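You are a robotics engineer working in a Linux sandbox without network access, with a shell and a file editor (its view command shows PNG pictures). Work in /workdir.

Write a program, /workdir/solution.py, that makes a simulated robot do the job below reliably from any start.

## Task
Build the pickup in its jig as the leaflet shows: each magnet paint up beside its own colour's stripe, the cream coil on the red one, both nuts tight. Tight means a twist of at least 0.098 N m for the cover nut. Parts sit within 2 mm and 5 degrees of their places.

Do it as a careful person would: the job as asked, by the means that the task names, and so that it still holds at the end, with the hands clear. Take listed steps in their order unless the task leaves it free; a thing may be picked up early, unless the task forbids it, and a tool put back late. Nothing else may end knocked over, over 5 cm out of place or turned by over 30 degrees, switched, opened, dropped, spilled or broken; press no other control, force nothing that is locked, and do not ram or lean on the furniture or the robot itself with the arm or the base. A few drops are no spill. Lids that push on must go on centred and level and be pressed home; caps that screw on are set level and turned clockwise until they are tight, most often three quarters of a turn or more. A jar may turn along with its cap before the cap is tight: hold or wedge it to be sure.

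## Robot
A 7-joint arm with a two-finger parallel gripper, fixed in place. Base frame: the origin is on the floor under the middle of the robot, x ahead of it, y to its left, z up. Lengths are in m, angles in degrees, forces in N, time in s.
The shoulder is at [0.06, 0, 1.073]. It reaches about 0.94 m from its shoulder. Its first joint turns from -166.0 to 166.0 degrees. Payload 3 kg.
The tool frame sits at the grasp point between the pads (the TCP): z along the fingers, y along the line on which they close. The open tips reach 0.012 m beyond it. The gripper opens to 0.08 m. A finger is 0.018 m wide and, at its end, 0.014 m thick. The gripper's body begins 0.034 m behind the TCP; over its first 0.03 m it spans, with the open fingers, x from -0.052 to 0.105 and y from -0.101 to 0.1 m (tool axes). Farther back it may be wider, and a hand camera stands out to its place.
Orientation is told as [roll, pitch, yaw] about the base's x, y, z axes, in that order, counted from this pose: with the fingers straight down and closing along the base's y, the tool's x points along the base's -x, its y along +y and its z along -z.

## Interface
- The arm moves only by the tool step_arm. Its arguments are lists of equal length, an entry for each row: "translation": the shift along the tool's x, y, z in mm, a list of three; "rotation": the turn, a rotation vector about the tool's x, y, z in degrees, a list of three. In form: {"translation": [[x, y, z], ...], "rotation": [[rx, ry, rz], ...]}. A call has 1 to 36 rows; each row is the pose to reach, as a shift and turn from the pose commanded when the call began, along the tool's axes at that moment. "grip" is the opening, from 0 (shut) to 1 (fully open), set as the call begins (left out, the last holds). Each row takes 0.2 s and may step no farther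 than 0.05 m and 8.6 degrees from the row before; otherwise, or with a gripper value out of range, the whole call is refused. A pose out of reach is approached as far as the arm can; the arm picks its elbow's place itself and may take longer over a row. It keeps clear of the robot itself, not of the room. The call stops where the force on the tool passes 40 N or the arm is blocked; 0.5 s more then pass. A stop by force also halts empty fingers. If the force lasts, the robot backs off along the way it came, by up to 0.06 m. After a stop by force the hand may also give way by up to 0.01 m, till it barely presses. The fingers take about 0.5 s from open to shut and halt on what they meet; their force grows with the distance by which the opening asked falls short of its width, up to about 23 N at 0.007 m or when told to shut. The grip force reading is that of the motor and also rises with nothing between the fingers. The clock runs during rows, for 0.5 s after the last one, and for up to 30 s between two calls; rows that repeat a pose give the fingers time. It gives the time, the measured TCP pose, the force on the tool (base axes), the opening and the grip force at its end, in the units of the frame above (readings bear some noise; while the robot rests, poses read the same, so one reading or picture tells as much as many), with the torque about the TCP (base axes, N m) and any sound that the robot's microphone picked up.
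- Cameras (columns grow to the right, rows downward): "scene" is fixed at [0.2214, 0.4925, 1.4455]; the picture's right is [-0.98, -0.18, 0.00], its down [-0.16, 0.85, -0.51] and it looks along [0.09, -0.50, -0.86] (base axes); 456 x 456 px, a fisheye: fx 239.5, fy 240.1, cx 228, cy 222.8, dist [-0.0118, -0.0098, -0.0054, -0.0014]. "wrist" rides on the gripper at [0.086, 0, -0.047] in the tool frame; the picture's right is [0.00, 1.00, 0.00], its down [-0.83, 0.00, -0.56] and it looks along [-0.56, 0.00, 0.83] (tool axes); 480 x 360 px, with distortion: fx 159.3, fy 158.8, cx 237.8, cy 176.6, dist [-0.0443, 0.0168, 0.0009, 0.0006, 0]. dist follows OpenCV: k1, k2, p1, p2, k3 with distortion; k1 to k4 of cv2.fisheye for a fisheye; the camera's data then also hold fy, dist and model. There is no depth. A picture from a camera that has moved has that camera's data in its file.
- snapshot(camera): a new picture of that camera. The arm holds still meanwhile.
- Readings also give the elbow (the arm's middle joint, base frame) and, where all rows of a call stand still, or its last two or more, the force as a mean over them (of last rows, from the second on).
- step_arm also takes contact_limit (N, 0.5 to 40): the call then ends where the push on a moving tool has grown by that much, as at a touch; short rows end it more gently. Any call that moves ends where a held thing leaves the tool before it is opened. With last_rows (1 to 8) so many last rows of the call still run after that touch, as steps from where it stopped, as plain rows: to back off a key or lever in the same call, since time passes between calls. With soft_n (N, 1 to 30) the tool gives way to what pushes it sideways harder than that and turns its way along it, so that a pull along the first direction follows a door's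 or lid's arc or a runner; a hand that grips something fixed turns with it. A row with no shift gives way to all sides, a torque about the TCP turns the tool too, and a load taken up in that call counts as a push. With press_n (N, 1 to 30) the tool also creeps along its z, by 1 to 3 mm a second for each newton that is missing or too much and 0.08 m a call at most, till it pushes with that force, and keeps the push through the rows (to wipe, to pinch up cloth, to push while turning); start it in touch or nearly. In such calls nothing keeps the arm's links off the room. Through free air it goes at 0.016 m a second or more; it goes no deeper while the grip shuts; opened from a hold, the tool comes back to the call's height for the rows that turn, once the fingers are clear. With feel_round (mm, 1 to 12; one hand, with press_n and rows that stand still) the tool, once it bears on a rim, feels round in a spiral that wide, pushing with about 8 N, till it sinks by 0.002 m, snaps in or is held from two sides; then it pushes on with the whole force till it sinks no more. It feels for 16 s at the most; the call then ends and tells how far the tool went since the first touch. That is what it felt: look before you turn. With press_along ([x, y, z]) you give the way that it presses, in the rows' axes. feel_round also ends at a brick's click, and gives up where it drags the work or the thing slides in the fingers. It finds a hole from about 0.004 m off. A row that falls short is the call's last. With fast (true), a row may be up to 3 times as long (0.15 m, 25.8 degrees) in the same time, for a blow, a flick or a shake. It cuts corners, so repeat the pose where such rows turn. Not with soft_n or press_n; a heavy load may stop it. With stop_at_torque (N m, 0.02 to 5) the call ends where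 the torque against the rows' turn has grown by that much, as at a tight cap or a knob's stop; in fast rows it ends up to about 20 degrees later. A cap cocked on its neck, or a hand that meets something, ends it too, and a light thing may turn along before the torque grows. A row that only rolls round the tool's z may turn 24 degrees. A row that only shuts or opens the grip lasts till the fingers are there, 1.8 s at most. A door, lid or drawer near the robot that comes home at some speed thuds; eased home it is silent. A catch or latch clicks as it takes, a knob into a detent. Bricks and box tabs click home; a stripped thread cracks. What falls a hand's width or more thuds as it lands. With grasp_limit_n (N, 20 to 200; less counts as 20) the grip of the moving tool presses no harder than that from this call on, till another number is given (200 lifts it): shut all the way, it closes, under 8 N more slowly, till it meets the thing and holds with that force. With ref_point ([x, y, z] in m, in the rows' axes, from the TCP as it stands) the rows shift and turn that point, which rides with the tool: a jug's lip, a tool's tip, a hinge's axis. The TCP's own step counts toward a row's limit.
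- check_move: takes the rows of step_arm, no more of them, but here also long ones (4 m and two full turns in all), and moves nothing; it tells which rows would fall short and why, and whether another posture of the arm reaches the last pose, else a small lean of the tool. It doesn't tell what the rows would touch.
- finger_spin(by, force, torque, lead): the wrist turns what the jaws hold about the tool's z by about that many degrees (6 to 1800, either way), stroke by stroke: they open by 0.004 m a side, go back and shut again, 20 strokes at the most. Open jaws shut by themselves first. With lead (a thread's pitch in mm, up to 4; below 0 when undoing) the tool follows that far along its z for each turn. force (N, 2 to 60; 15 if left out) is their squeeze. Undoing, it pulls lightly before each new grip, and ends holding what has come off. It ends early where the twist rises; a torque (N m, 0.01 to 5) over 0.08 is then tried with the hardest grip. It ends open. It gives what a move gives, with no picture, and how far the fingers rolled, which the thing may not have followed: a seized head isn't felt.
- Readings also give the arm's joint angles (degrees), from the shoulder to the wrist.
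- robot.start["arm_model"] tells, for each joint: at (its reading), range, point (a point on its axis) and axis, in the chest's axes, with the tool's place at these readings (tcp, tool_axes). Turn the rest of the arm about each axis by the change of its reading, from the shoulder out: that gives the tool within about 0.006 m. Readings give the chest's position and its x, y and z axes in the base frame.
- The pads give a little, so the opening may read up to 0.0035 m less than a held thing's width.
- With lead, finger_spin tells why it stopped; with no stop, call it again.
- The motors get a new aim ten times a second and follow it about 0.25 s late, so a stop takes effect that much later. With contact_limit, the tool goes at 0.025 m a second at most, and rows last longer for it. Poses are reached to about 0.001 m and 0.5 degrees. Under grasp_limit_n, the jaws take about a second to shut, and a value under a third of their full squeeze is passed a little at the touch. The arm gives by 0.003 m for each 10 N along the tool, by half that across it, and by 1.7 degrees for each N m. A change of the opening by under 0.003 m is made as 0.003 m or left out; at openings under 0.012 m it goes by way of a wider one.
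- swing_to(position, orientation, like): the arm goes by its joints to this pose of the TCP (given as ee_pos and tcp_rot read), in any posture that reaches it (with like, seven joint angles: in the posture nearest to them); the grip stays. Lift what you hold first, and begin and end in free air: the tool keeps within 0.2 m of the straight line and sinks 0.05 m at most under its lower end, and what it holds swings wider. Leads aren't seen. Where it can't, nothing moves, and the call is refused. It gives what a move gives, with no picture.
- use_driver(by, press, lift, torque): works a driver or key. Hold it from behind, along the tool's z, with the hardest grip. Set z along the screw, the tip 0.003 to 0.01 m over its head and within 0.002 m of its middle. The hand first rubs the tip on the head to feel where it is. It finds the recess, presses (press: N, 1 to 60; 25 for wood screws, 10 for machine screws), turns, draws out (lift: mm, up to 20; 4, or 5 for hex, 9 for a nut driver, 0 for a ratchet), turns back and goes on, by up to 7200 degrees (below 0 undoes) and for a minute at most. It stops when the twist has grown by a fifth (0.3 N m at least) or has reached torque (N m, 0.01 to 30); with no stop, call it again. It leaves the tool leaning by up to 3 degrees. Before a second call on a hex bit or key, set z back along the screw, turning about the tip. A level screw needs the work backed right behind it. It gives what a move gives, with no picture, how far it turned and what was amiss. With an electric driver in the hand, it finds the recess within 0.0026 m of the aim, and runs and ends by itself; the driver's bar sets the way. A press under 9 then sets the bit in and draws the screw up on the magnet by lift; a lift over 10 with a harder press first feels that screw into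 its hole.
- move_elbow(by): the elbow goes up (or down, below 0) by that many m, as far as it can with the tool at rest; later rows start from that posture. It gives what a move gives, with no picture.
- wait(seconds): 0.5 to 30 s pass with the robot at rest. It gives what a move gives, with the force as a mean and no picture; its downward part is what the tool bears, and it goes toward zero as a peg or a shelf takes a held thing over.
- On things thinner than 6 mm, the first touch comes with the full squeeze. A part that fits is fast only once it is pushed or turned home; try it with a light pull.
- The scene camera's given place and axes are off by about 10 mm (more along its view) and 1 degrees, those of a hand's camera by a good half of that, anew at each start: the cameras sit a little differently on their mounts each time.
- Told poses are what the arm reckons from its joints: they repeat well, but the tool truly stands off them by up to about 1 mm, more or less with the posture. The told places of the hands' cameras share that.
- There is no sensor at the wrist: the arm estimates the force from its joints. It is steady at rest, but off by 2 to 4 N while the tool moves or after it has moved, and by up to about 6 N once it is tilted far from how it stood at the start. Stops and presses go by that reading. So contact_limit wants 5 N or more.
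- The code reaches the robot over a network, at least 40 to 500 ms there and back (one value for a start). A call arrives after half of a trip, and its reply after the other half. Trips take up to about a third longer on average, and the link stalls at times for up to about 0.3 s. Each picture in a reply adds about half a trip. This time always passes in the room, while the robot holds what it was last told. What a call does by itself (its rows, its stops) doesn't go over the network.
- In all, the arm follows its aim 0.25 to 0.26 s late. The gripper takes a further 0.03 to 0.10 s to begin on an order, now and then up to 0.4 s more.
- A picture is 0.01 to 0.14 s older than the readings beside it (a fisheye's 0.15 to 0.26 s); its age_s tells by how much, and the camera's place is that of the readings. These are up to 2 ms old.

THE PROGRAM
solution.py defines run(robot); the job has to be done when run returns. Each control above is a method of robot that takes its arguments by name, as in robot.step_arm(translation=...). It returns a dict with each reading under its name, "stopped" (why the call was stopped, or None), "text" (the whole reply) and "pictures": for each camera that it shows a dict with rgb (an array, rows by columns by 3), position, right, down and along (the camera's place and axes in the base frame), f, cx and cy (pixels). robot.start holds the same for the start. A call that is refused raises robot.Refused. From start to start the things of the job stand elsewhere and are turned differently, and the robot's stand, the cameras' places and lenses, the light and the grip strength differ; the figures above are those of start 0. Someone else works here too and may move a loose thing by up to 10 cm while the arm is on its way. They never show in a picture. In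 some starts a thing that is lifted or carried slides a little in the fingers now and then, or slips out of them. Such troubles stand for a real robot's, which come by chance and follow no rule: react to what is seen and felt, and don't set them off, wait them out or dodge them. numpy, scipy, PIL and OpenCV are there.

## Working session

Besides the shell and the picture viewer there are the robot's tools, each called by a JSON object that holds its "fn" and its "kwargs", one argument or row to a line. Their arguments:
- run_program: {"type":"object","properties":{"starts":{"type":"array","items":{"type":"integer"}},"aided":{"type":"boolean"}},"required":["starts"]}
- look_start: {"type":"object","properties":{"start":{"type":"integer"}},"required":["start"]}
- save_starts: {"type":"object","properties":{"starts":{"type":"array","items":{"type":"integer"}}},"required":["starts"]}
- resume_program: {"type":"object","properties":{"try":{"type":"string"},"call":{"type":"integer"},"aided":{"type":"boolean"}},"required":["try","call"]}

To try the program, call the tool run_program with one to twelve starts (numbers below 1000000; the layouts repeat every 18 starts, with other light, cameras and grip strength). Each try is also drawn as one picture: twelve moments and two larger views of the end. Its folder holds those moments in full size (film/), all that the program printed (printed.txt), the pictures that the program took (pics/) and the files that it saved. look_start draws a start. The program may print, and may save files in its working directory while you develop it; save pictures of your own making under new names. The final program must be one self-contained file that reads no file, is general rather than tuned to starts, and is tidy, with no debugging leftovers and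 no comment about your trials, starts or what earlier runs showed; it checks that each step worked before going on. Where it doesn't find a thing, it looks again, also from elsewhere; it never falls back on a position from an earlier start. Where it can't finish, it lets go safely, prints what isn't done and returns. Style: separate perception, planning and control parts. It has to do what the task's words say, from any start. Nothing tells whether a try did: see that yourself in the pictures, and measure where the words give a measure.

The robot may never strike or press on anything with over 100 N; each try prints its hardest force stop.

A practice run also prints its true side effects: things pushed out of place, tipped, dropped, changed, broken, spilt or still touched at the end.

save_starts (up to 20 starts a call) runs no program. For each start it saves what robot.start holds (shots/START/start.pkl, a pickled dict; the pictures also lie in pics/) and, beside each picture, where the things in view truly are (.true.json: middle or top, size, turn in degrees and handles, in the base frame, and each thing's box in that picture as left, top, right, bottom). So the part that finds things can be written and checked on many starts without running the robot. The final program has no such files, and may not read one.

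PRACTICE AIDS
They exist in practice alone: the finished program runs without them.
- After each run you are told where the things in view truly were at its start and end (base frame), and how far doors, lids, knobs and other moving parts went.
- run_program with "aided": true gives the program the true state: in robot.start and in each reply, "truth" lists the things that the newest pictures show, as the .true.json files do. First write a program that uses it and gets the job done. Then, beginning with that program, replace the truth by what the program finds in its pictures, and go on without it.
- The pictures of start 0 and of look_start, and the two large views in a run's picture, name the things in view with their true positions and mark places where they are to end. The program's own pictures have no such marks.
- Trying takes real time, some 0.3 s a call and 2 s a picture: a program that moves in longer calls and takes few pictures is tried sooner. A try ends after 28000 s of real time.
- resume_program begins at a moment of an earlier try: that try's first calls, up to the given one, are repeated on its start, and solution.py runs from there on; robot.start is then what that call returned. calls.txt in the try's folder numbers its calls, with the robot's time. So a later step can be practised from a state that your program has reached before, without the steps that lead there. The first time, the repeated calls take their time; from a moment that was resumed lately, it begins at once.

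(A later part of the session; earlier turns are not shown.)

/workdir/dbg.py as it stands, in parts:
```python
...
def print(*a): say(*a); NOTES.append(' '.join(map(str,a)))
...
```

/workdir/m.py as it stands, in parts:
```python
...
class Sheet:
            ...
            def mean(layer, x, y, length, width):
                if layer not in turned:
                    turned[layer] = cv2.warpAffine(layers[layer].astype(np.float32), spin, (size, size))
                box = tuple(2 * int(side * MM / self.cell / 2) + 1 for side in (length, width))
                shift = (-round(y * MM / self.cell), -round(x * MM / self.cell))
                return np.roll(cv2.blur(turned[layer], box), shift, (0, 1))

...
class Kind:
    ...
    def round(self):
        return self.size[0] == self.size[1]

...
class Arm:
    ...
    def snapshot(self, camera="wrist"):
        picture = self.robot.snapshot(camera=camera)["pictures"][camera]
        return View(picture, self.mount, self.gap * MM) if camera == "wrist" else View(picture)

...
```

```bash
cd /workdir && cat src/p4_jig.py src/p5_parts.py src/p6_find.py
```

```text
# ======================================================================================
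# Perception: the jig, and the hand camera's true mount
# ======================================================================================

JIG_Z = BENCH_Z + 12 * MM
JIG_STRIPES = oblong(0, -43, 0, 120, 10, REDDER) + oblong(0, 43, 0, 120, 10, BLUER)


def bench_frame(jig):
    """The jig's frame on the bench top, turned so that y points away from the robot."""
    return Pose.level(jig.p, jig.yaw + 180 * (jig.R[:, 1] @ (jig.p - SHOULDER) < 0)).at_height(BENCH_Z)


def spot_jig(view, sheet=None, yaws=range(0, 360, 5)):
    """Likely places [(score, pose)] of the jig: a pale plate between a red and a blue stripe."""
    if sheet is None:
        middle = view.camera.p + 0.45 * view.camera.R[:, 2]
        sheet = Sheet(Pose.level([middle[0], middle[1], JIG_Z]), 0.6, 0.6, 4 * MM)
    colours, seen = sheet.lay(view)
    tint = tint_of(colours)
    light, red, blue = np.moveaxis(tint, -1, 0) * seen
    layers = dict(light=light, red=red, blue=blue - red, seen=seen)

    def score(mean):
        def over(layer, *box):
            return mean(layer, *box) / np.maximum(mean("seen", *box), 0.2)

        plate, near, far = (0, 0, 130, 44), (0, -43, 116, 7), (0, 43, 116, 7)
        ends = (over("red", -80, -43, 20, 7) + over("red", 80, -43, 20, 7)) / 2
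        cues = [over("red", *near) - np.maximum(over("red", *plate), ends), over("blue", *far) - over("blue", *plate),
                over("light", *plate) - np.maximum(over("light", *far), over("light", *near)) + 0.2]
        shown = np.minimum.reduce([mean("seen", *box) for box in (plate, near, far)])
        return (0.7 * np.minimum.reduce(cues) + 0.3 * cues[0]) * ramp(shown, 0.3, 0.7)

    return sheet.search(layers, score, yaws, count=3, apart=0.1)


def calibrate(views, jig):
    """The mount correction and jig pose that explain all views, and the misfit left in pixels."""
    traces = []
    for view in views:
        rough = spot_jig(view, Sheet(jig, 0.14, 0.1, 1.5 * MM), range(-6, 7, 2))[0][1]
        pose, met = fit_pose([view], lambda eye: JIG_STRIPES, rough, (10, 10, 10, 1, 1, 5), (7, 5, 3, 2))
        if met > 0.6:
            traces.append(trace_edges(view, JIG_STRIPES, pose, 1.5))
    if len(traces) < len(views) - 2:
        return np.zeros(7), jig, np.inf

    def unpack(values):
        return (np.r_[values[:3] * MM, np.radians(values[3:6]), values[6] * MM],
                nudged(jig.at_height(JIG_Z), np.r_[values[7:9], 0, 0, 0, values[9]]))

    def misfits(values):
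        mount, pose = unpack(values)
        for view in views:
            view.remount(mount)
        return np.concatenate([trace.misfit(pose) * trace.weights for trace in traces] + [[1.5 * values[6]]])

    rough = least_squares(misfits, np.zeros(10), loss="soft_l1", f_scale=2.0).x
    values = least_squares(misfits, rough, loss="soft_l1", f_scale=0.4).x
    return *unpack(values), float(np.median(np.abs(misfits(values))))


# ======================================================================================
# Perception: what the parts look like (mm, from the middle of each part's underside)
# ======================================================================================

STUD_XS = (-61.0, 61.0)
ROW_Y = 12.8
HOLE_XS = (-36, -18, 0, 18, 36)


def baseplate_outline(eye):
    rim = oblong(0, 0, 14.2, 100.6, 52.6, EITHER).far_side(eye)
    foot = oblong(0, 0, 0, 100.6, 52.6, EITHER).near_side(eye)
    edges = [rim.only((np.abs(rim.points[:, 0]) > 17 * MM) & (np.abs(rim.points[:, 1]) > 9 * MM)),
             foot.only(np.abs(foot.points[:, 1]) > 9 * MM)]
    for x in STUD_XS:
        edges += [flanks(x, 0, 10, 23.1, 4.4, eye, YELLOWER), ring(x, 0, 23.1, 4.4, YELLOWER).far_side(eye)]
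    return joined(edges)


def magnet_outline(paint):
    return lambda eye: oblong(0, 0, 6.1, 94.0, 19.4, paint)


def coil_corners(shade):
    """The top flange's corners; the end towards +x is the rounder one."""
    return joined([ring(x * (47.65 - radius), y * (11.2 - radius), 14.2, radius, shade, 6,
                        bearing((x, y)) + np.array([-25, 25]))
                   for x, radius in ((-1, 5.0), (1, 9.6)) for y in (-1, 1)])


def coil_outline(shade):
    def outline(eye):
        top = oblong(0, 0, 14.2, 95.3, 22.4, shade)
        top = top.only((np.abs(top.points[:, 0]) < 37 * MM) | (np.abs(top.points[:, 1]) < 3 * MM))
        holes = [ring(x, 0, 14.2, 4.95, DARKER) for x in HOLE_XS]
        return joined([top if shade is BRIGHTER else top.far_side(eye)] + holes)
    return outline


def cover_outline(eye):
    sides = oblong(0, 0, 16.6, 105.1, 57.6, DARKER).far_side(eye) + oblong(0, 0, 0, 105.1, 57.6, DARKER).near_side(eye)
    holes = [ring(x, y, 16.6, 5.57, DARKER, 16) for x in HOLE_XS for y in (-ROW_Y, ROW_Y)]
    holes += [ring(x, 0, 16.6, 2.6, EITHER, 12) for x in STUD_XS]
    return joined([sides.only(np.abs(sides.points[:, 1]) > 17 * MM)] + holes)


def nut_outline(eye):
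    return ring(0, 0, 11, 7.5, BRIGHTER + YELLOWER, 32) + ring(0, 0, 11, 2.2, DARKER, 12)


def pole_outline(eye):
    return ring(0, 0, 20, 4.6, WARMER, 32)


def lying_pole_outline(eye):
    return oblong(0, 0, 7.5, 20, 7.2, WARMER)


def rest_outline(eye):
    return oblong(0, 0, 5, 120, 96, WARMER).far_side(eye) + oblong(0, 0, 0, 120, 96, WARMER).near_side(eye)


def holder_outline(eye):
    return joined([ring(k * 33, y, 16, 5.3, DARKER, 12) for k in range(-2, 3) for y in (-18, 18)])


def bar(material, length, width):
    """Pattern of a bar: terms (weight, material, x, y, length, width)."""
    return [(1, material, 0, 0, length - 3, width - 3)] + [
        term for side in (-1, 1) for term in ((-0.3, material, 0, side * (width / 2 + 5), length, 4),
                                              (-0.2, material, side * (length / 2 + 5), 0, 4, width))]


def spot(material, diameter):
    """Pattern of a disc."""
    return [(1.45, material, 0, 0, 0.7 * diameter, 0.7 * diameter), (-1.5, material, 0, 0, 2 * diameter, 2 * diameter)]


@dataclass(frozen=True, eq=False)
class Kind:
    name: str
    size: tuple
    outline: object = None
    pattern: list = ()
    face: float = 15     # the height at which the pattern shows
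    blocks: list = ()    # (x, y, length, width, top), where the plain box of `size` is too coarse

    @property
    def round(self):
        return self.size[0] == self.size[1]

    @property
    def small(self):
        return self.size[0] <= 20

    @property
    def solid(self):
        return self.blocks or [(0, 0, *self.size)]

    @cached_property
    def tops(self):
        """Points (m) spread over the upper faces."""
        points = np.array([(x + along, y + across, top) for x, y, length, width, top in self.solid
                           for along in np.linspace(-length / 2, length / 2, int(length / 3) + 2)
                           for across in np.linspace(-width / 2, width / 2, int(width / 3) + 2)])
        if self.round:
            points[:, :2] /= np.maximum(2 * np.linalg.norm(points[:, :2], axis=1, keepdims=True) / self.size[0], 1)
        return points * MM


BASEPLATE = Kind("baseplate", (136, 52.6, 36), baseplate_outline,
                 bar("pale", 101, 53) + [(0.4, "brass", x, 0, 10, 10) for x in STUD_XS], 8,
                 [(0, 0, 101, 53, 14.5), (-59.5, 0, 17, 16, 36), (59.5, 0, 17, 16, 36)])
RED_MAGNET = Kind("red magnet", (96, 22, 6), magnet_outline(REDDER), bar("red", 94, 20), 6)
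BLUE_MAGNET = Kind("blue magnet", (96, 22, 6), magnet_outline(BLUER), bar("blue", 94, 20), 6)
MAGNETS = (RED_MAGNET, BLUE_MAGNET)
CREAM_COIL = Kind("cream coil", (96, 22.4, 14), coil_outline(BRIGHTER),
                  bar("pale", 96, 23) + [(-0.1, "pale", x, 0, 5, 5) for x in HOLE_XS] + [(0.3, "pale", 0, 0, 90, 20)])
BLACK_COIL = Kind("black coil", (96, 22.4, 14), coil_outline(DARKER), bar("dark", 96, 23))
COILS = (CREAM_COIL, BLACK_COIL)
COVER = Kind("cover", (142, 57.6, 16.6), cover_outline, [(1, "dark", 0, 0, 101, 54)] + [
    (weight, "dark", side * x, side * y, length, width) for side in (-1, 1)
    for weight, x, y, length, width in ((-0.3, 0, 35, 105, 4), (0.1, 62, 0, 12, 12))], 15,
             [(0, 0, 106, 58, 16.6), (0, 0, 142, 26, 16.6)])
REST = Kind("magnet rest", (120, 96, 14), rest_outline, bar("wood or paint", 120, 96), 8,
            [(0, 0, 120, 96, 5), (-29, 0, 8, 96, 14), (29, 0, 8, 96, 14)])
HOLDER = Kind("pole holder", (170, 76, 16), holder_outline, bar("wood", 170, 76))
JIG = Kind("jig", (186, 100, 12), blocks=[(0, 0, 186, 100, 12), (0, 0, 150, 66, 17)])
NUT = Kind("nut", (15, 15, 11), nut_outline, spot("brass", 15), 11)
POLE = Kind("pole piece", (9.5, 9.5, 20), pole_outline, face=20)
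LYING_POLE = Kind("lying pole piece", (20, 9.5, 9.5), lying_pole_outline, bar("steel", 20, 9), 8)


@dataclass(eq=False)
class Thing:
    kind: Kind
    pose: Pose
    belief: float = 1.0

    @property
    def top(self):
        return self.pose.p[2] + self.kind.size[2] * MM

    def footprint(self, sheet, margin=0.0):
        return np.any([sheet.covered(self.pose @ Pose.level([x * MM, y * MM, 0]), length + 2 * margin, width + 2 * margin)
                       for x, y, length, width, _ in self.kind.solid], 0)


def footprints(things, sheet, margin=0.0):
    return np.any([sheet.blank()] + [thing.footprint(sheet, margin) for thing in things], 0)


# ======================================================================================
# Perception: finding the parts on the bench
# ======================================================================================

def materials_of(tint):
    """How much each cell looks like each material, from its tint relative to the bare bench."""
    light, red, blue = np.moveaxis(tint, -1, 0)
    warm = red - blue
    grey = ramp(warm, 0.15, 0.3) * ramp(-warm, -1.0, -0.8)
    layers = {
        "pale": grey * ramp(light, -0.35, 0.05),
        "dark": grey * ramp(-light, 0.0, 0.3),
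        "steel": grey * ramp(light, -0.55, -0.25),
        "wood": ramp(warm, 0.7, 0.9) * ramp(-red, -1.1, -0.8),
        "brass": ramp(-blue, 0.5, 0.7) * ramp(-red, -0.9, -0.7),
        "red": ramp(red, 0.8, 1.2),
        "blue": ramp(-warm, 0.35, 0.65),
    }
    layers["wood or paint"] = np.minimum(ramp(warm, 0.6, 0.8) + layers["blue"], 1.0)
    return layers


class Mosaic:
    """Several views laid on one sheet; at the right height (mm over the bench) they agree on what lies there."""

    def __init__(self, views, sheet):
        self.views, self.sheet = views, sheet
        self.ranges = np.array([np.linalg.norm(sheet.points - view.camera.p, axis=-1) for view in views], np.float32)
        self.materials, self.clear = cache(self.materials), cache(self.clear)

    def tints(self, height):
        for view in self.views:
            colours, seen = self.sheet.lay(view, BENCH_Z + height * MM)
            yield tint_of(colours) - view.bench_tint, seen

    def materials(self, height, voters=5):
        """What the nearest views agree on."""
        tints, seen = map(np.array, zip(*self.tints(height)))
        nearest = np.argsort(np.where(seen, self.ranges, np.inf), 0)
        turns = np.arange(voters)[:, None, None] % np.maximum(seen.sum(0), 1)
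        votes = np.take_along_axis(tints, np.take_along_axis(nearest, turns, 0)[..., None], 0)
        return materials_of(np.sort(votes, 0)[voters // 2] * seen.any(0)[..., None])

    def clear(self, height):
        """The cells through which some view shows the bare bench."""
        bare = np.any([seen & (ranges < 0.45) & (np.abs(cv2.blur(tint[..., 1] - tint[..., 2], (3, 3))) < 0.15)
                       for (tint, seen), ranges in zip(self.tints(height), self.ranges)], 0)
        return self.sheet.opened(bare, 4 * MM)

    def rings(self, height, radius):
        """For each cell, how well the edges round it follow a circle, whatever their contrast."""
        cell = self.sheet.cell / MM
        grain, total = 0.0, 0.05
        for (tint, seen), ranges in zip(self.tints(height), self.ranges):
            smooth = cv2.GaussianBlur(tint * np.float32([1, 2.5, 2.5]), (0, 0), 0.7 / cell)
            down, across = np.gradient(smooth, cell, axis=(0, 1))
            slope, weight = across + 1j * down, seen * (0.15 / ranges) ** 3
            grain = grain + weight * (slope ** 2).sum(2) / ((np.abs(slope) ** 2).sum(2) + 0.025 ** 2)
            total = total + weight
        steps = np.arange(-int((radius + 2) / cell), int((radius + 2) / cell) + 1) * cell
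        around = steps + 1j * steps[:, None]
        band = np.exp(-0.5 * ((np.abs(around) - radius) / 0.6) ** 2)
        kernel = band / band.sum() * np.exp(2j * np.angle(around))
        return sum(cv2.filter2D(part(grain / total), -1, part(kernel)) for part in (np.real, np.imag))

    def find(self, kind, support, allowed=True, count=1):
        """The likeliest things of a kind that stand `support` mm over the bench, on the allowed cells."""
        height, level = support + kind.face, BENCH_Z + support * MM
        if kind is POLE:
            return [Thing(kind, Pose.level(self.sheet.points[spot]).at_height(level), 3 * score)
                    for score, spot in self.sheet.peaks(self.rings(height, 4.6) * allowed, count, 9 * MM)]
        shown = allowed & ~self.clear(height) if kind.small else allowed
        placements = self.sheet.search(
            {material: self.materials(height)[material] * shown for _, material, *_ in kind.pattern},
            lambda mean: sum(weight * mean(*term) for weight, *term in kind.pattern),
            [0] if kind.round else range(0, 180, 10 if kind.small else 6), count, apart=0.9 * kind.size[1] * MM)
        things = []
        for score, pose in placements:
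            face = pose.at_height(BENCH_Z + height * MM).p
            views = sorted((view for view in self.views if view.sees(face)),
                           key=lambda view: np.linalg.norm(view.camera.p - face))[:4]
            if score > 0.3 and views:
                pose, met = fit_pose(views, kind.outline, pose.at_height(level),
                                     (3, 3, 0, 0, 0, 0 if kind.round else 6), (3.5, 2.5, 1.5))
                things.append(Thing(kind, pose, score + met))
        return things


class Survey:
    """What a set of views shows of the bench: the loose parts, and the height of whatever else is there."""

    CREDIBLE = 1.1
    TALLEST = 0.27
    CARDS_FROM, CARD_SLOPE = 0.14, 1.4    # behind this line stand the leaflets, leaning back

    def __init__(self, views, jig, built, wanted):
        self.sheet = Sheet(bench_frame(jig), 0.51, 0.30, 1.5 * MM)
        self.mosaic = Mosaic(views, self.sheet)
        self.front = int(np.median(np.argmax(self.mosaic.clear(0), 0)))
        self.built = built
        self.things = [Thing(JIG, jig.at_height(BENCH_Z)), *built]
        for kind in (HOLDER, COVER, BASEPLATE, CREAM_COIL, BLACK_COIL, *MAGNETS):
            if kind in wanted or kind is HOLDER:
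                self.find_large(kind)
        self.find_rest()
        self.ground = self.measure_ground()
        self.find_small([NUT], wanted.count(NUT))
        self.find_small([POLE, LYING_POLE], wanted.count(POLE))

    @cached_property
    def clutter(self):
        """Points on top of all that is no known part, and along the bench's front edge."""
        points = self.sheet.points.copy()
        points[..., 2] = ndimage.maximum_filter(self.ground, 3)
        coarse = points[::3, ::3]
        return np.vstack([coarse[coarse[..., 2] > BENCH_Z], self.sheet.points[self.front, ::3]])

    def depth(self, points):
        """How far behind the bench's front edge points are."""
        return self.sheet.frame.local(points)[..., 1] - self.sheet.y[self.front]

    @property
    def loose(self):
        return [thing for thing in self.things if thing.kind not in (JIG, HOLDER) and thing not in self.built]

    def of_kind(self, *kinds):
        return [thing for thing in self.things if thing.kind in kinds]

    def keep(self, found, count):
        """Adds the most credible finds, of which no two share a spot."""
        kept = []
        for thing in sorted(found, key=lambda thing: -thing.belief):
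            if thing.belief > self.CREDIBLE and all(flat_distance(thing.pose.p, other.pose.p) > 9.4 * MM for other in kept):
                kept.append(thing)
        self.things += kept[:count]

    def find_large(self, kind):
        allowed = ~footprints(self.things, self.sheet)
        supports = (0, REST.size[2]) if kind in MAGNETS else (0,)
        self.keep([thing for support in supports for thing in self.mosaic.find(kind, support, allowed)], 1)

    def find_rest(self):
        """The rest lies squarely under the magnets while both are on it; they hide much of it then."""
        raised = [thing.pose for thing in self.loose if thing.kind in MAGNETS and thing.pose.p[2] > BENCH_Z]
        allowed = ~footprints([thing for thing in self.things if thing.kind not in MAGNETS], self.sheet)
        if len(raised) == 2:
            middle = Pose((raised[0].p + raised[1].p) / 2, raised[0].R).at_height(BENCH_Z)
            self.things.append(Thing(REST, middle))
        else:
            self.keep(self.mosaic.find(REST, 0, allowed), 1)

    def find_small(self, kinds, count):
        """Small parts may be on the bench, on the jig, or on or in the holder."""
        if not count:
            return
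        open_ground = self.sheet.shrunk(self.ground == BENCH_Z, 6 * MM) & (self.mosaic.ranges.min(0) < 0.29)
        places = [(self.mosaic, 0, open_ground & ~footprints(self.things, self.sheet, 1.0))]
        for base in self.of_kind(JIG, HOLDER):
            length, width, height = base.kind.size
            sheet = Sheet(base.pose, (length + 30) * MM / 2, (width + 30) * MM / 2, MM)
            mosaic = Mosaic(self.mosaic.views, sheet)
            allowed = base.footprint(sheet, 2.0) & ~footprints([t for t in self.things if t is not base], sheet)
            places += [(mosaic, support, allowed) for support in ((10, height) if base.kind is HOLDER else (height,))]
        self.keep([thing for kind in kinds for mosaic, support, allowed in places
                   if kind.round or support == 0
                   for thing in mosaic.find(kind, support, allowed, count + 2 if kind.round else 4)], count + 2)

    def measure_ground(self):
        """Heights of all that is bigger than a nut and no known part, carved out by the lines of sight."""
        bulk = ~self.mosaic.clear(0) & ~footprints(self.things, self.sheet, 6.0)
        bulk[:self.front + 6] = False
        bulk = standing = self.sheet.opened(bulk, 14 * MM)
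        heights = np.zeros(bulk.shape)
        for height in (20, 40, 60, 90, 130):
            heights[standing] = height * MM
            standing = standing & ~self.mosaic.clear(height)
        heights[standing] = self.TALLEST
        cards = np.minimum(self.CARD_SLOPE * self.sheet.cell * np.cumsum(bulk, 0), self.TALLEST) * bulk
        heights = np.where(self.sheet.y[:, None] > self.CARDS_FROM, cards, heights)
        heights[:self.front] = -BENCH_Z
        return BENCH_Z + heights




POLE_GLINT = 1.1 * MM    # a pole's near bevel shines and its far one is hidden, so its top seems this much nearer


def recognise(thing, views):
    """The pose in which close views show a thing near where it is thought to be, and how well they do (0 to 1)."""
    kind = thing.kind
    if kind is POLE:
        sheet = Sheet(thing.pose, 14 * MM, 14 * MM, 0.2 * MM)
        near = np.hypot(*np.meshgrid(sheet.x, sheet.y)) < 5 * MM
        pole, = Mosaic(views, sheet).find(kind, (thing.pose.p[2] - BENCH_Z) / MM, near)
        towards = heading(bearing(np.mean([view.camera.p for view in views], 0) - pole.pose.p))
        return Pose(pole.pose.p - POLE_GLINT * towards, thing.pose.R), pole.belief / 3
    pose, met = fit_pose(views, kind.outline, thing.pose, (10, 10, 0, 0, 0, 0 if kind.round else 10), (5, 3, 2, 1.5))
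    if kind in COILS:
        corners = coil_corners(BRIGHTER if kind is CREAM_COIL else DARKER)
        pose = max((pose, pose @ Pose.level([0, 0, 0], 180)), key=lambda way: share_met(views, lambda eye: corners, way))
    return pose, met
```

```bash
cd /workdir && ls runs | tail -20; ls runs/020_start1; grep -n -i "spin\|screw" runs/020_start1/printed.txt | cut -c1-400 | head -30; tail -5 runs/020_start1/calls.txt; cat src/x_nut.py
```

```text
010_start14
010_start15
010_start16
010_start17
010_start9
011_start12
012_start12
012_start15
013_start12
014_start12
014_start30
015_start12
016_start0
017_start0
018_start0
019_start8
020_start0
020_start1
020_start4
020_start7
calls.txt
film
film.png
log.pkl
pics
printed.txt
solution.py
648:[568|219]  screw
649:[569|219]     ! finger_spin  F [0.4, -1.2, 0.3] gap 0.0252 ['fingers rolled: 720.0', 'strokes: 6']
650:[570|219]     ! finger_spin  F [1.2, -0.7, 1.2] gap 0.0252 ['fingers rolled: 720.0', 'strokes: 5']
651:[571|219]     ! finger_spin  F [-0.2, 0.0, 1.4] gap 0.0252 ['fingers rolled: 720.0', 'strokes: 5']
652:[572|219]     ! finger_spin  F [0.9, -0.3, 0.6] gap 0.0248 ['fingers rolled: 564.0', 'strokes: 8']
653:[573|219]     ! finger_spin  F [1.1, -1.3, 1.6] gap 0.0248 ['fingers rolled: 720.0', 'strokes: 6']
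899 1900.4 s snapshot
900 1902.4 s step_arm
901 1904.2 s step_arm
902 1906.1 s step_arm
903 1909.0 s step_arm
def run(robot):
    global JIGP
    np.set_printoptions(suppress=True, precision=4, linewidth=200)
    robot = Tap(robot); arm = Arm(robot)
    arm.mount=MOUNT; JIGP=jig=Pose.level([0.4242,0.4735,0.7525],-44.5)
    try:
        v=arm.look(); cover,met=fit_pose([v],cover_outline,jig.lifted(0.009),(3,3,1,0,0,3)); print('cover',jig.local(cover.p)*1000,cover.yaw,met)
        for c,x in (([0.703,0.417,0.74],61),([0.742,0.382,0.74],-61)):
            h=pick(arm,NUT,Pose.level(c),0,4,28,45)
            goal=cover@Pose.level([x*MM,0,16.6*MM]); t=Pose.tool(goal.p,jig.yaw+90)
            place(arm,NUT,h,Pose(goal.p,t.R@h.R),16,None,0)
            for k in range(4):
                r=robot.finger_spin(by=720,force=15,torque=0.13,lead=0.7); arm.reply=r; arm.aim=arm.reading()
                print(r['text'].split('joint angles')[0][:900].replace('\n',' | ')); print([l for l in r['text'].split('\n')][-3:])
                v=arm.look(); print('tool z',v.tool.p[2]); show(None,['cover nut'])
                if 'twist' in r['text'] or r['stopped']: break
            arm.move(arm.pose.lifted(0.04)); setgap(arm,80); arm.look(); show(None,['cover nut'])
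    finally: dump()
```

View /workdir/start0/pics/000_scene.png

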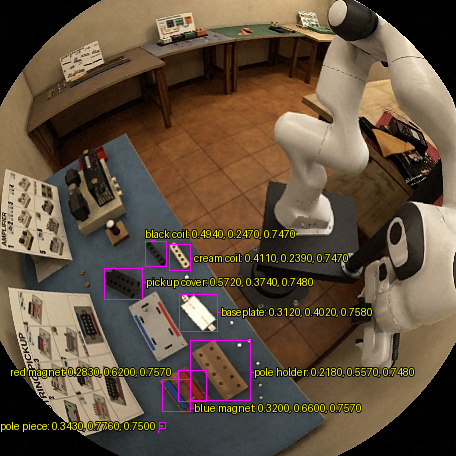

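```bash
cd /workdir && grep -l "fingers rolled" runs/*/printed.txt; for f in runs/017_start0 runs/018_start0; do echo $f; grep -n -i "rolled\|twist\|tool z\|nut" $f/printed.txt | cut -c1-700 | head -40; done; sed -n 625,700p runs/020_start1/printed.txt | cut -c1-260
```

```text
runs/017_start0/printed.txt
runs/018_start0/printed.txt
runs/020_start1/printed.txt
runs/017_start0
3:nut fit [2. 1. 0.] 0.0 0.81
11:['fingers rolled: 0.0', 'strokes: 0', 'stopped: the jaws are shut, and hold nothing']
12:tool z 0.8011425172074048
14:nut fit [1.3 1.4 0. ] 0.0 0.69
23:['chest axes: [[1.0, 0.0, 0.0], [0.0, 1.0, 0.0], [0.0, 0.0, 1.0]]', 'fingers rolled: 720.0', 'strokes: 6']
24:tool z 0.7959643518399732
25:    truth cover nut [-60.6  -1.4  33.5] -144 0 [0.78, 0.791]
27:['chest axes: [[1.0, 0.0, 0.0], [0.0, 1.0, 0.0], [0.0, 0.0, 1.0]]', 'fingers rolled: 720.0', 'strokes: 6']
28:tool z 0.7941605950407359
29:    truth cover nut [-60.6  -1.4  31.5] -148 0 [0.779, 0.79]
31:['fingers rolled: 683.0', 'strokes: 7', 'stopped: the twist at the wrist rose to the torque asked for']
32:tool z 0.7935078428496011
33:    truth cover nut [-60.6  -1.4  30.5] -150 0 [0.777, 0.788]
34:    truth cover nut [-60.6  -1.4  30.5] -150 0 [0.777, 0.788]
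runs/018_start0
2:0.13 ['fingers rolled: 0.0', 'strokes: 0', 'stopped: the jaws are shut, and hold nothing'] the jaws are shut, and hold nothing ['mean force', 'fingers rolled', 'strokes']
3:    truth cover nut [-26.6 -71.7  -7.5] 154 0 [0.74, 0.751]
4:0.16 ['fingers rolled: 0.0', 'strokes: 0', 'stopped: the jaws are shut, and hold nothing'] the jaws are shut, and hold nothing ['mean force', 'fingers rolled', 'strokes']
5:    truth cover nut [-26.6 -71.7  -7.5] 154 0 [0.74, 0.751]
6:0.2 ['fingers rolled: 0.0', 'strokes: 0', 'stopped: the jaws are shut, and hold nothing'] the jaws are shut, and hold nothing ['mean force', 'fingers rolled', 'strokes']
7:    truth cover nut [-26.6 -71.7  -7.5] 154 0 [0.74, 0.751]
8:0.25 ['fingers rolled: 0.0', 'strokes: 0', 'stopped: the jaws are shut, and hold nothing'] the jaws are shut, and hold nothing ['mean force', 'fingers rolled', 'strokes']
9:    truth cover nut [-26.6 -71.7  -7.5] 154 0 [0.74, 0.751]
10:0.32 ['fingers rolled: 0.0', 'strokes: 0', 'stopped: the jaws are shut, and hold nothing'] the jaws are shut, and hold nothing ['mean force', 'fingers rolled', 'strokes']
11:    truth cover nut [-26.6 -71.7  -7.5] 154 0 [0.74, 0.751]
12:0.4 ['fingers rolled: 0.0', 'strokes: 0', 'stopped: the jaws are shut, and hold nothing'] the jaws are shut, and hold nothing ['mean force', 'fingers rolled', 'strokes']
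13:    truth cover nut [-26.6 -71.7  -7.5] 154 0 [0.74, 0.751]
14:0.6 ['fingers rolled: 0.0', 'strokes: 0', 'stopped: the jaws are shut, and hold nothing'] the jaws are shut, and hold nothing ['mean force', 'fingers rolled', 'strokes']
15:    truth cover nut [-26.6 -71.7  -7.5] 154 0 [0.74, 0.751]
[550|211]     ! step_arm  F [1.6, -1.1, 0.4] gap 0.0682 ["joints allow a turn about the tool's z of: [230.0, -170.0]"]
[551|211]     ! step_arm  F [1.6, -1.2, 0.3] gap 0.08 ["joints allow a turn about the tool's z of: [230.0, -170.0]"]
[551|211] check cover[-0.  0.  8.]b1.00
[552|212]    seen cover 1 shown 0.65 moved [0.  0.3] -0.1 | true [-0.3 -1.4  0.2] -0.3 tilt 0
[553|212]    ! step_arm  F [1.6, -0.4, 0.2] gap 0.08 ["joints allow a turn about the tool's z of: [150.0, -180.0]"]
[554|213]    seen cover 2 shown 0.65 moved [0.1 0.3] -0.1 | true [-0.4 -1.4  0.2] -0.3 tilt 0
[554|213] fetch nut(-61.0, 0, 25)
[554|213]  visit nut[133.  29. -12.]b2.01
[555|213]     ! step_arm  F [0.4, 0.1, 1.8] gap 0.08 ["joints allow a turn about the tool's z of: [260.0, -150.0]"]
[556|214]      seen nut 1 shown 1.00 moved [ 0.6 -0.5] 0.0
[556|214]  pick nut[134.  29. -12.]b2.01
[557|214]      ! step_arm  F [1.3, -0.2, -0.4] gap 0.08 ["joints allow a turn about the tool's z of: [250.0, -160.0]"]
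[558|215]       seen nut 2 shown 0.99 moved [-0.1 -0. ] 0.0
[559|215]      ! step_arm  F [1.3, -0.5, 0.1] gap 0.0256 ["joints allow a turn about the tool's z of: [250.0, -160.0]"]
[560|215]       ! step_arm  F [1.2, -0.5, 0.3] gap 0.0256 ["joints allow a turn about the tool's z of: [250.0, -160.0]"]
[561|216]    lower off [0.68 0.02 0.54]
[562|216]      ! step_arm  F [1.2, -0.6, 0.3] gap 0.0148 ["joints allow a turn about the tool's z of: [250.0, -160.0]"]
[563|217]     gap 14.8 grasp [ 0.   0.  16.3] tilt 0
[564|217]     ! step_arm  F [0.1, -0.8, 0.0] gap 0.0148 ["joints allow a turn about the tool's z of: [250.0, -160.0]"]
[564|217] insert nut(-61.0, 0, 25)
[565|217]    ! step_arm  F [-0.5, -1.3, -0.3] gap 0.0148 ["joints allow a turn about the tool's z of: [150.0, -180.0]"]
[567|218]     ! step_arm stopped in row 8: the force on the tool changed by as much as was aske F [0.1, 0.5, 0.7] gap 0.0148 ["joints allow a turn about the tool's z of: [150.0, -180.0]"]
[568|219]  lower off [ 0.12 -0.5   3.87]
[568|219]  screw
[569|219]     ! finger_spin  F [0.4, -1.2, 0.3] gap 0.0252 ['fingers rolled: 720.0', 'strokes: 6']
[570|219]     ! finger_spin  F [1.2, -0.7, 1.2] gap 0.0252 ['fingers rolled: 720.0', 'strokes: 5']
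[571|219]     ! finger_spin  F [-0.2, 0.0, 1.4] gap 0.0252 ['fingers rolled: 720.0', 'strokes: 5']
[572|219]     ! finger_spin  F [0.9, -0.3, 0.6] gap 0.0248 ['fingers rolled: 564.0', 'strokes: 8']
[573|219]     ! finger_spin  F [1.1, -1.3, 1.6] gap 0.0248 ['fingers rolled: 720.0', 'strokes: 6']
Setback: the nut doesn't tighten
[573|219] recover
[574|219]    ! step_arm  F [1.1, -1.4, 1.6] gap 0.0248 ["joints allow a turn about the tool's z of: [140.0, -260.0]"]
[575|219]    ! step_arm  F [0.5, -0.5, 0.9] gap 0.0248 ["joints allow a turn about the tool's z of: [140.0, -260.0]"]
[575|219]  set_down
[576|219]     ! step_arm  F [0.6, -0.3, 1.0] gap 0.0248 ["joints allow a turn about the tool's z of: [220.0, -170.0]"]
[577|220]     held nut [ -2.1 102.5 -24.3] tilt 0 vs 0 
[578|220]      ! step_arm  F [0.9, -0.7, 0.3] gap 0.0248 ["joints allow a turn about the tool's z of: [220.0, -160.0]"]
[579|221]      held nut [ -1.1 105.5 -38.1] tilt 0 vs 0 
[579|221]   lower off [-0.24 -0.39 -0.5 ]
[580|221]     ! step_arm  F [0.7, -0.7, 0.3] gap 0.0248 ["joints allow a turn about the tool's z of: [220.0, -160.0]"]
[581|221]      ! step_arm  F [0.4, -0.6, 0.0] gap 0.0248 ["joints allow a turn about the tool's z of: [220.0, -160.0]"]
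[582|221]      ! step_arm  F [0.6, -0.6, 0.0] gap 0.08 ["joints allow a turn about the tool's z of: [220.0, -160.0]"]
[582|221] look_over_bench
[583|221]    ! step_arm  F [1.2, -1.0, 1.1] gap 0.08 ["joints allow a turn about the tool's z of: [100.0, -260.0]"]
[584|221]    ! step_arm  F [0.7, -1.2, 0.2] gap 0.08 ["joints allow a turn about the tool's z of: [70.0, -290.0]"]
[586|222]    ! step_arm  F [0.9, -0.3, 1.2] gap 0.08 ["joints allow a turn about the tool's z of: [100.0, -280.0]"]
[588|223]    ! step_arm  F [1.0, -0.7, 1.7] gap 0.08 ["joints allow a turn about the tool's z of: [80.0, -260.0]"]
[590|224]    ! step_arm  F [0.4, 0.3, 1.0] gap 0.08 ["joints allow a turn about the tool's z of: [110.0, -260.0]"]
[592|225]    ! step_arm  F [1.1, -1.1, 0.8] gap 0.08 ["joints allow a turn about the tool's z of: [90.0, -270.0]"]
[594|226]    ! step_arm  F [0.7, -0.8, 1.3] gap 0.08 ["joints allow a turn about the tool's z of: [80.0, -280.0]"]
[596|227]    ! step_arm  F [0.5, 0.1, 0.8] gap 0.08 ["joints allow a turn about the tool's z of: [110.0, -220.0]"]
[598|228]    ! step_arm  F [0.1, -0.3, 1.0] gap 0.08 ["joints allow a turn about the tool's z of: [110.0, -250.0]"]
[600|229]    ! step_arm  F [0.4, -0.8, 0.7] gap 0.08 ["joints allow a turn about the tool's z of: [140.0, -240.0]"]
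[602|230]    ! step_arm  F [0.8, 0.3, 0.3] gap 0.08 ["joints allow a turn about the tool's z of: [160.0, -220.0]"]
[604|231]    ! step_arm  F [0.1, 0.1, 0.8] gap 0.08 ["joints allow a turn about the tool's z of: [140.0, -230.0]"]
[606|232]    ! step_arm  F [0.8, -0.7, 0.9] gap 0.08 ["joints allow a turn about the tool's z of: [140.0, -190.0]"]
[608|233]    ! step_arm  F [0.6, -0.1, 0.8] gap 0.08 ["joints allow a turn about the tool's z of: [180.0, -240.0]"]
[610|234]    ! step_arm  F [0.3, -0.1, -0.1] gap 0.08 ["joints allow a turn about the tool's z of: [150.0, -170.0]"]
[612|235]    ! step_arm  F [0.3, -0.6, 0.1] gap 0.08 ["joints allow a turn about the tool's z of: [140.0, -190.0]"]
[614|236]    ! step_arm  F [1.1, -0.9, 1.4] gap 0.08 ["joints allow a turn about the tool's z of: [140.0, -210.0]"]
[616|237]    ! step_arm  F [1.1, -1.2, 0.9] gap 0.08 ["joints allow a turn about the tool's z of: [110.0, -220.0]"]
[618|238]    ! step_arm  F [1.7, -1.3, 0.4] gap 0.08 ["joints allow a turn about the tool's z of: [140.0, -260.0]"]
[620|239]    ! step_arm  F [0.3, -0.2, 0.9] gap 0.08 ["joints allow a turn about the tool's z of: [200.0, -200.0]"]
[622|240]    ! step_arm  F [1.1, -0.7, 0.6] gap 0.08 ["joints allow a turn about the tool's z of: [90.0, -310.0]"]
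[623|241] [('magne', -221, 33, -12, 1.74), ('nut', 307, 152, -12, 1.95)]
[623|241] fetch nut(-61.0, 0, 25)
[623|241]  visit nut[307. 152. -12.]b1.95
[624|241]     ! step_arm  F [0.8, -0.7, 0.5] gap 0.08 ["joints allow a turn about the tool's z of: [110.0, -270.0]"]
[625|242]      seen nut 1 shown 1.00 moved [0.1 0.1] 0.0 | true [-0.2 -1.6 -0.5]  tilt 0
[625|242]  pick nut[307. 153. -12.]b1.95
[626|242]      ! step_arm  F [1.2, -1.3, 1.4] gap 0.08 ["joints allow a turn about the tool's z of: [110.0, -260.0]"]
[627|243]       seen nut 2 shown 0.98 moved [ 0.1 -0. ] 0.0 | true [-0.3 -1.6 -0.5]  tilt 0
[628|243]      ! step_arm  F [1.0, -1.2, 1.3] gap 0.0258 ["joints allow a turn about the tool's z of: [110.0, -260.0]"]
[629|243]       ! step_arm  F [0.3, 0.1, 1.6] gap 0.0258 ["joints allow a turn about the tool's z of: [110.0, -260.0]"]
[630|244]    lower off [ 0.25 -0.04 -0.02]
[631|244]      ! step_arm  F [0.4, 0.1, 1.6] gap 0.015 ["joints allow a turn about the tool's z of: [110.0, -260.0]"]
```

```bash
cd /workdir && sed -n 560,576p runs/020_start1/calls.txt; cat > solution.py <<'EOF'
import numpy as np
def show(tag,r):
    skip=('joint a','elbow','chest','truth','joints allow')
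    print(tag, ' | '.join(l[:150] for l in r['text'].split('\n') if l.strip() and not l.startswith(skip)), '|| stopped=',r['stopped'])
def nut(robot):
    r=robot.snapshot(camera='wrist')
    print('   ',[(t['centre'],t['yaw']) for t in r.get('truth',[]) if t['name'] in('cover nut',)])
def run(robot):
    for k in range(5):
        r=robot.finger_spin(by=720,force=15,torque=0.13,lead=0.7); show(k,r); nut(robot)
        if r['stopped']: break
    z=[[0,0,0]]
    r=robot.step_arm(translation=z*4,rotation=z*4,grip=0); show('shut',r)
    for k in range(8):
        r=robot.step_arm(translation=z*3,rotation=[[0,0,2]]*3); print('turn',r['wrist_torque'],r['tcp_rot'],r['grip_force'],r['stopped'])
    nut(robot)
    r=robot.step_arm(translation=z*4,rotation=z*4,grip=0.33); show('open',r); nut(robot)
EOF
```

```text
560 1005.4 s step_arm
561 1005.7 s snapshot
562 1007.6 s step_arm
563 1008.0 s snapshot
564 1010.0 s step_arm
565 1013.5 s step_arm
566 1013.9 s snapshot
567 1016.6 s step_arm
568 1017.0 s snapshot
569 1063.6 s finger_spin
570 1103.8 s finger_spin
571 1150.6 s finger_spin
572 1215.8 s finger_spin
573 1271.8 s finger_spin
574 1272.9 s step_arm
575 1275.0 s step_arm
576 1279.5 s step_arm
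```

{"fn": "resume_program", "kwargs": {
  "try": "020_start1",
  "call": 568,
  "aided": true
}}

```text
start 1: the program ran to its end; ended at 1305 s after 22 calls; force stops 0; side effects: none; picture: runs/021_start1/film.png
truly, at the start (base frame, m): baseplate middle [0.262, 0.376, 0.758], turned -153.0 degrees; red magnet middle [0.202, 0.631, 0.757], turned -42.0 degrees; cream coil middle [0.36, 0.245, 0.747], turned 34.0 degrees; blue magnet middle [0.238, 0.672, 0.757], turned -42.0 degrees; black coil middle [0.523, 0.336, 0.747], turned -173.0 degrees; pole piece middle [0.148, 0.387, 0.75], turned -150.0 degrees; pole piece middle [0.385, 0.626, 0.75], turned -118.0 degrees; pole piece middle [0.292, 0.581, 0.75], turned 114.0 degrees; pole piece middle [0.129, 0.772, 0.75], turned 140.0 degrees; pole piece middle [0.369, 0.567, 0.75], turned -177.0 degrees; pole piece middle [0.107, 0.457, 0.75], turned 2.0 degrees; pole piece middle [0.325, 0.508, 0.762], turned 40.0 degrees; pole piece middle [0.139, 0.626, 0.75], turned 107.0 degrees; pole piece middle [0.384, 0.561, 0.745], turned 139.0 degrees; pickup cover middle [0.458, 0.498, 0.748], turned 129.0 degrees; cover nut middle [0.467, 0.399, 0.745], turned 127.0 degrees
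truly, at the end (base frame, m): baseplate middle [0.352, 0.473, 0.77], turned -45.0 degrees; cream coil middle [0.343, 0.463, 0.767], turned -46.0 degrees; pole piece middle [0.318, 0.49, 0.77], turned -136.0 degrees; pole piece middle [0.356, 0.451, 0.77], turned -40.0 degrees; pole piece middle [0.374, 0.469, 0.77], turned 118.0 degrees; pole piece middle [0.361, 0.482, 0.77], turned 140.0 degrees; pole piece middle [0.331, 0.476, 0.77], turned 33.0 degrees; pole piece middle [0.343, 0.464, 0.77], turned -103.0 degrees; pole piece middle [0.349, 0.495, 0.77], turned 11.0 degrees; pole piece middle [0.336, 0.508, 0.77], turned 57.0 degrees; pole piece middle [0.387, 0.456, 0.77], turned 60.0 degrees; pole piece middle [0.368, 0.438, 0.77], turned -62.0 degrees; pickup cover middle [0.352, 0.473, 0.769], turned -46.0 degrees; cover nut middle [0.309, 0.516, 0.783], turned 106.0 degrees; magnet rest middle [0.22, 0.652, 0.747], turned -42.0 degrees; pole holder middle [0.147, 0.557, 0.748], turned -45.0 degrees
0 time_s: 1063.6 | ee_pos: [0.3094, 0.5162, 0.7953] | tcp_rot: [0.2, 0.4, 134.5] | ft_force: [0.4, -1.2, 0.3] | mean force: [0.48, -1.08, 0.11] | wrist_torque: [0.18, -0.08, -0.11] | finger_gap: 0.0252 | grip_force: 0.1 | fingers rolled: 720.0 | strokes: 6 || stopped= None
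    []
1 time_s: 1104.2 | ee_pos: [0.3097, 0.5152, 0.7947] | tcp_rot: [-0.6, 0.0, -46.2] | ft_force: [0.9, -0.3, 0.7] | mean force: [0.66, -0.23, 0.8] | wrist_torque: [0.14, -0.04, 0.02] | finger_gap: 0.0252 | grip_force: 0.0 | fingers rolled: 720.0 | strokes: 5 || stopped= None
    []
2 time_s: 1151.5 | ee_pos: [0.31, 0.5155, 0.7944] | tcp_rot: [-1.2, 0.3, -46.5] | ft_force: [0.6, -0.8, 0.4] | mean force: [0.78, -0.6, 0.64] | wrist_torque: [0.14, -0.1, -0.06] | finger_gap: 0.025 | grip_force: 0.1 | fingers rolled: 720.0 | strokes: 5 || stopped= None
    []
3 time_s: 1221.0 | ee_pos: [0.3096, 0.5157, 0.7954] | tcp_rot: [0.8, 0.9, 53.3] | ft_force: [0.9, -1.3, 0.5] | mean force: [0.79, -0.83, 0.75] | wrist_torque: [0.17, -0.15, 0.03] | finger_gap: 0.0248 | grip_force: 0.1 | fingers rolled: 442.0 | strokes: 9 || stopped= None
    [([0.309, 0.516, 0.783], 115.0)]
4 time_s: 1287.5 | ee_pos: [0.3094, 0.5152, 0.7959] | tcp_rot: [0.9, 0.7, 88.6] | ft_force: [0.8, -0.4, 0.3] | mean force: [0.8, -0.4, 0.33] | wrist_torque: [0.03, -0.11, -0.05] | finger_gap: 0.0248 | grip_force: 0.1 | fingers rolled: 325.0 | strokes: 9 || stopped= None
    []
shut time_s: 1290.0 | ee_pos: [0.3094, 0.5151, 0.7959] | tcp_rot: [0.9, 0.7, 88.6] | ft_force: [0.9, -1.2, 0.4] | mean force: [0.89, -1.04, 0.4] | wrist_torque: [0.08, -0.15, -0.07] | finger_gap: 0.0144 | grip_force: 39.2 || stopped= None
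turn [0.08, -0.15, 0.05] [0.8, 0.7, 86.7] 38.9 None
turn [0.1, -0.03, -0.03] [1.0, 0.9, 84.7] 38.9 None
turn [0.02, 0.0, 0.0] [0.9, 0.9, 82.7] 38.6 None
turn [0.15, -0.06, 0.03] [0.9, 0.9, 80.8] 38.6 None
turn [0.11, -0.06, -0.01] [0.9, 0.8, 78.9] 38.7 None
turn [0.19, 0.03, -0.01] [0.8, 0.8, 76.9] 38.9 None
turn [0.09, 0.03, 0.15] [0.7, 0.8, 75.0] 39.1 None
turn [0.14, -0.05, -0.01] [0.9, 1.1, 72.9] 39.1 None
    []
open time_s: 1304.3 | ee_pos: [0.3092, 0.5154, 0.7958] | tcp_rot: [0.9, 1.1, 72.8] | ft_force: [0.7, -0.9, 1.3] | mean force: [0.72, -0.85, 1.43] | wrist_torque: [0.15, 0.01, -0.1] | finger_gap: 0.0266 | grip_force: 0.1 || stopped= None
    []
```

```bash
cd /workdir && cat > solution.py <<'EOF'
import numpy as np
def show(tag,r):
    print(tag,r['time_s'],r['ee_pos'],r['tcp_rot'],r.get('fingers rolled'),r.get('strokes'),r['stopped'],[k for k in r if 'sound' in k or 'heard' in k])
z=[[0,0,0]]
def nut(robot):
    robot.step_arm(translation=z*3,rotation=z*3,grip=0.6)
    r=robot.snapshot(camera='wrist')
    print('   ',[(t['centre'],t['yaw'],t['tilt']) for t in r.get('truth',[]) if t['name'] in('cover nut',)])
def torque(robot,n=25):
    t=np.array([robot.wait(seconds=0.5)['wrist_torque'] for _ in range(n)])
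    return t.mean(0).round(3),t.std(0).round(3),t[:n//2,2].mean().round(3),t[n//2:,2].mean().round(3)
def run(robot):
    for k in range(3):
        r=robot.finger_spin(by=720,force=15,torque=0.13,lead=0.7); show(k,r); nut(robot)
    print(list(r))
    for k in range(7):
        r=robot.step_arm(translation=z*2,rotation=[[0,0,-20],[0,0,-40]])
        r=robot.step_arm(translation=z*4,rotation=z*4,grip=0); print('shut',r['finger_gap'],r['grip_force'],torque(robot,12) if k in(0,4) else '')
        r=robot.step_arm(translation=z*8,rotation=[[0,0,5*i] for i in range(1,9)]); show('turn',r); print(torque(robot,16))
        nut(robot)
EOF
```

```text
(no output)
```

{"fn": "resume_program", "kwargs": {
  "try": "020_start1",
  "call": 568,
  "aided": true
}}

```text
start 1: the program ran to its end; ended at 1402 s after 180 calls; force stops 0; side effects: none; picture: runs/022_start1/film.png
truly, at the start (base frame, m): baseplate middle [0.262, 0.376, 0.758], turned -153.0 degrees; red magnet middle [0.202, 0.631, 0.757], turned -42.0 degrees; cream coil middle [0.36, 0.245, 0.747], turned 34.0 degrees; blue magnet middle [0.238, 0.672, 0.757], turned -42.0 degrees; black coil middle [0.523, 0.336, 0.747], turned -173.0 degrees; pole piece middle [0.148, 0.387, 0.75], turned -150.0 degrees; pole piece middle [0.385, 0.626, 0.75], turned -118.0 degrees; pole piece middle [0.292, 0.581, 0.75], turned 114.0 degrees; pole piece middle [0.129, 0.772, 0.75], turned 140.0 degrees; pole piece middle [0.369, 0.567, 0.75], turned -177.0 degrees; pole piece middle [0.107, 0.457, 0.75], turned 2.0 degrees; pole piece middle [0.325, 0.508, 0.762], turned 40.0 degrees; pole piece middle [0.139, 0.626, 0.75], turned 107.0 degrees; pole piece middle [0.384, 0.561, 0.745],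 turned 139.0 degrees; pickup cover middle [0.458, 0.498, 0.748], turned 129.0 degrees; cover nut middle [0.467, 0.399, 0.745], turned 127.0 degrees
truly, at the end (base frame, m): baseplate middle [0.352, 0.472, 0.77], turned -45.0 degrees; pole piece middle [0.318, 0.489, 0.77], turned -136.0 degrees; pole piece middle [0.356, 0.451, 0.77], turned -39.0 degrees; pole piece middle [0.374, 0.468, 0.77], turned 118.0 degrees; pole piece middle [0.361, 0.482, 0.77], turned 141.0 degrees; pole piece middle [0.331, 0.476, 0.77], turned 33.0 degrees; pole piece middle [0.343, 0.464, 0.77], turned -102.0 degrees; pole piece middle [0.349, 0.495, 0.77], turned 11.0 degrees; pole piece middle [0.336, 0.507, 0.77], turned 58.0 degrees; pole piece middle [0.387, 0.456, 0.77], turned 60.0 degrees; pole piece middle [0.369, 0.438, 0.77], turned -62.0 degrees; pickup cover middle [0.352, 0.473, 0.769], turned -45.0 degrees; cover nut middle [0.309, 0.516, 0.783], turned 97.0 degrees; cover nut middle [0.677, 0.363, 0.745], turned 78.0 degrees; magnet rest middle [0.22, 0.652, 0.747], turned -42.0 degrees; pole holder middle [0.147, 0.557, 0.748], turned -45.0 degrees
135.0, 0), ([0.677, 0.363, 0.745], 78.0, 0)]
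2 1156.6 [0.3089, 0.5162, 0.7937] [-1.3, -0.1, -46.6] 720.0 5 None []
    [([0.309, 0.515, 0.783], 134.0, 0), ([0.677, 0.363, 0.745], 78.0, 0)]
['stopped', 'text', 'time_s', 'ee_pos', 'tcp_rot', 'ft_force', 'mean force', 'wrist_torque', 'finger_gap', 'grip_force', 'joint angles', 'elbow', 'chest position', 'chest axes', 'fingers rolled', 'strokes', 'truth', 'pictures']
shut 0.0148 39.7 (array([-0.052, -0.12 , -0.157]), array([0.009, 0.009, 0.006]), np.float64(-0.153), np.float64(-0.16))
turn 1181.2 [0.3096, 0.5159, 0.7949] [-1.2, -0.4, -46.3] None None None []
(array([ 0.245, -0.162, -0.081]), array([0.014, 0.008, 0.008]), np.float64(-0.078), np.float64(-0.084))
    [([0.309, 0.516, 0.783], 107.0, 0), ([0.677, 0.363, 0.745], 78.0, 0)]
shut 0.0146 38.8 
turn 1211.2 [0.3097, 0.5162, 0.7948] [-1.1, -0.1, -46.6] None None None []
(array([ 0.023, -0.079, -0.024]), array([0.011, 0.015, 0.017]), np.float64(-0.01), np.float64(-0.038))
    [([0.309, 0.515, 0.783], 102.0, 0), ([0.677, 0.363, 0.745], 78.0, 0)]
shut 0.015 38.9 
turn 1241.1 [0.3096, 0.516, 0.7941] [-1.2, -0.2, -46.4] None None None []
(array([ 0.179,  0.033, -0.091]), array([0.011, 0.013, 0.01 ]), np.float64(-0.092), np.float64(-0.09))
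    [([0.309, 0.516, 0.783], 99.0, 0), ([0.677, 0.363, 0.745], 78.0, 0)]
shut 0.0148 39.2 
turn 1271.1 [0.309, 0.5164, 0.795] [-1.2, 0.0, -46.3] None None None []
(array([ 0.181, -0.074, -0.055]), array([0.011, 0.02 , 0.019]), np.float64(-0.042), np.float64(-0.068))
    [([0.309, 0.515, 0.783], 99.0, 0), ([0.677, 0.363, 0.745], 78.0, 0)]
shut 0.015 39.3 (array([ 0.166,  0.012, -0.006]), array([0.014, 0.011, 0.006]), np.float64(-0.007), np.float64(-0.005))
turn 1317.6 [0.3091, 0.5161, 0.7947] [-1.0, -0.2, -46.3] None None None []
(array([ 0.201, -0.23 , -0.15 ]), array([0.011, 0.032, 0.019]), np.float64(-0.141), np.float64(-0.159))
    [([0.309, 0.516, 0.783], 98.0, 0), ([0.677, 0.363, 0.745], 78.0, 0)]
shut 0.015 38.9 
turn 1347.5 [0.3095, 0.516, 0.794] [-1.3, -0.4, -46.7] None None None []
(array([ 0.25 , -0.272, -0.117]), array([0.014, 0.009, 0.008]), np.float64(-0.122), np.float64(-0.111))
    [([0.309, 0.516, 0.783], 98.0, 0), ([0.677, 0.363, 0.745], 78.0, 0)]
shut 0.015 39.5 
turn 1377.5 [0.3091, 0.516, 0.7939] [-1.4, 0.0, -46.6] None None None []
(array([ 0.156, -0.134, -0.152]), array([0.013, 0.012, 0.004]), np.float64(-0.151), np.float64(-0.154))
    [([0.309, 0.516, 0.783], 97.0, 0), ([0.677, 0.363, 0.745], 78.0, 0)]
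```

```bash
cd /workdir && cat > solution.py <<'EOF'
import numpy as np
def show(tag,r):
    print(tag,r['time_s'],r['ee_pos'][2],r.get('fingers rolled'),r.get('strokes'),r['stopped'])
z=[[0,0,0]]
def nut(robot):
    robot.step_arm(translation=z*3,rotation=z*3,grip=0.6)
    r=robot.snapshot(camera='wrist')
    return [(t['centre'][2],t['yaw']) for t in r.get('truth',[]) if t['name'] in('cover nut',) and t['centre'][2]>0.76]
def torque(robot,n=6):
    t=np.array([robot.wait(seconds=0.5)['wrist_torque'] for _ in range(n)])
    return t[:,2]
def run(robot):
    for k in range(3):
        r=robot.finger_spin(by=720,force=15,torque=0.13,lead=0.7); show(k,r); print(nut(robot))
    for k in range(9):
        a=10 if k<5 else 40
        r=robot.step_arm(translation=z*2,rotation=[[0,0,-a/2],[0,0,-a]])
        r=robot.step_arm(translation=z*4,rotation=z*4,grip=0)
        r=robot.step_arm(translation=z*8,rotation=[[0,0,a/8*i] for i in range(1,9)]); t0=r['wrist_torque'][2]; t1=torque(robot,4)
        n=nut(robot); t2=torque(robot,4)
        print(a,t0,t1,t2,'twist %.3f'%(t1.mean()-t2.mean()),n)
EOF
```

```text
(no output)
```

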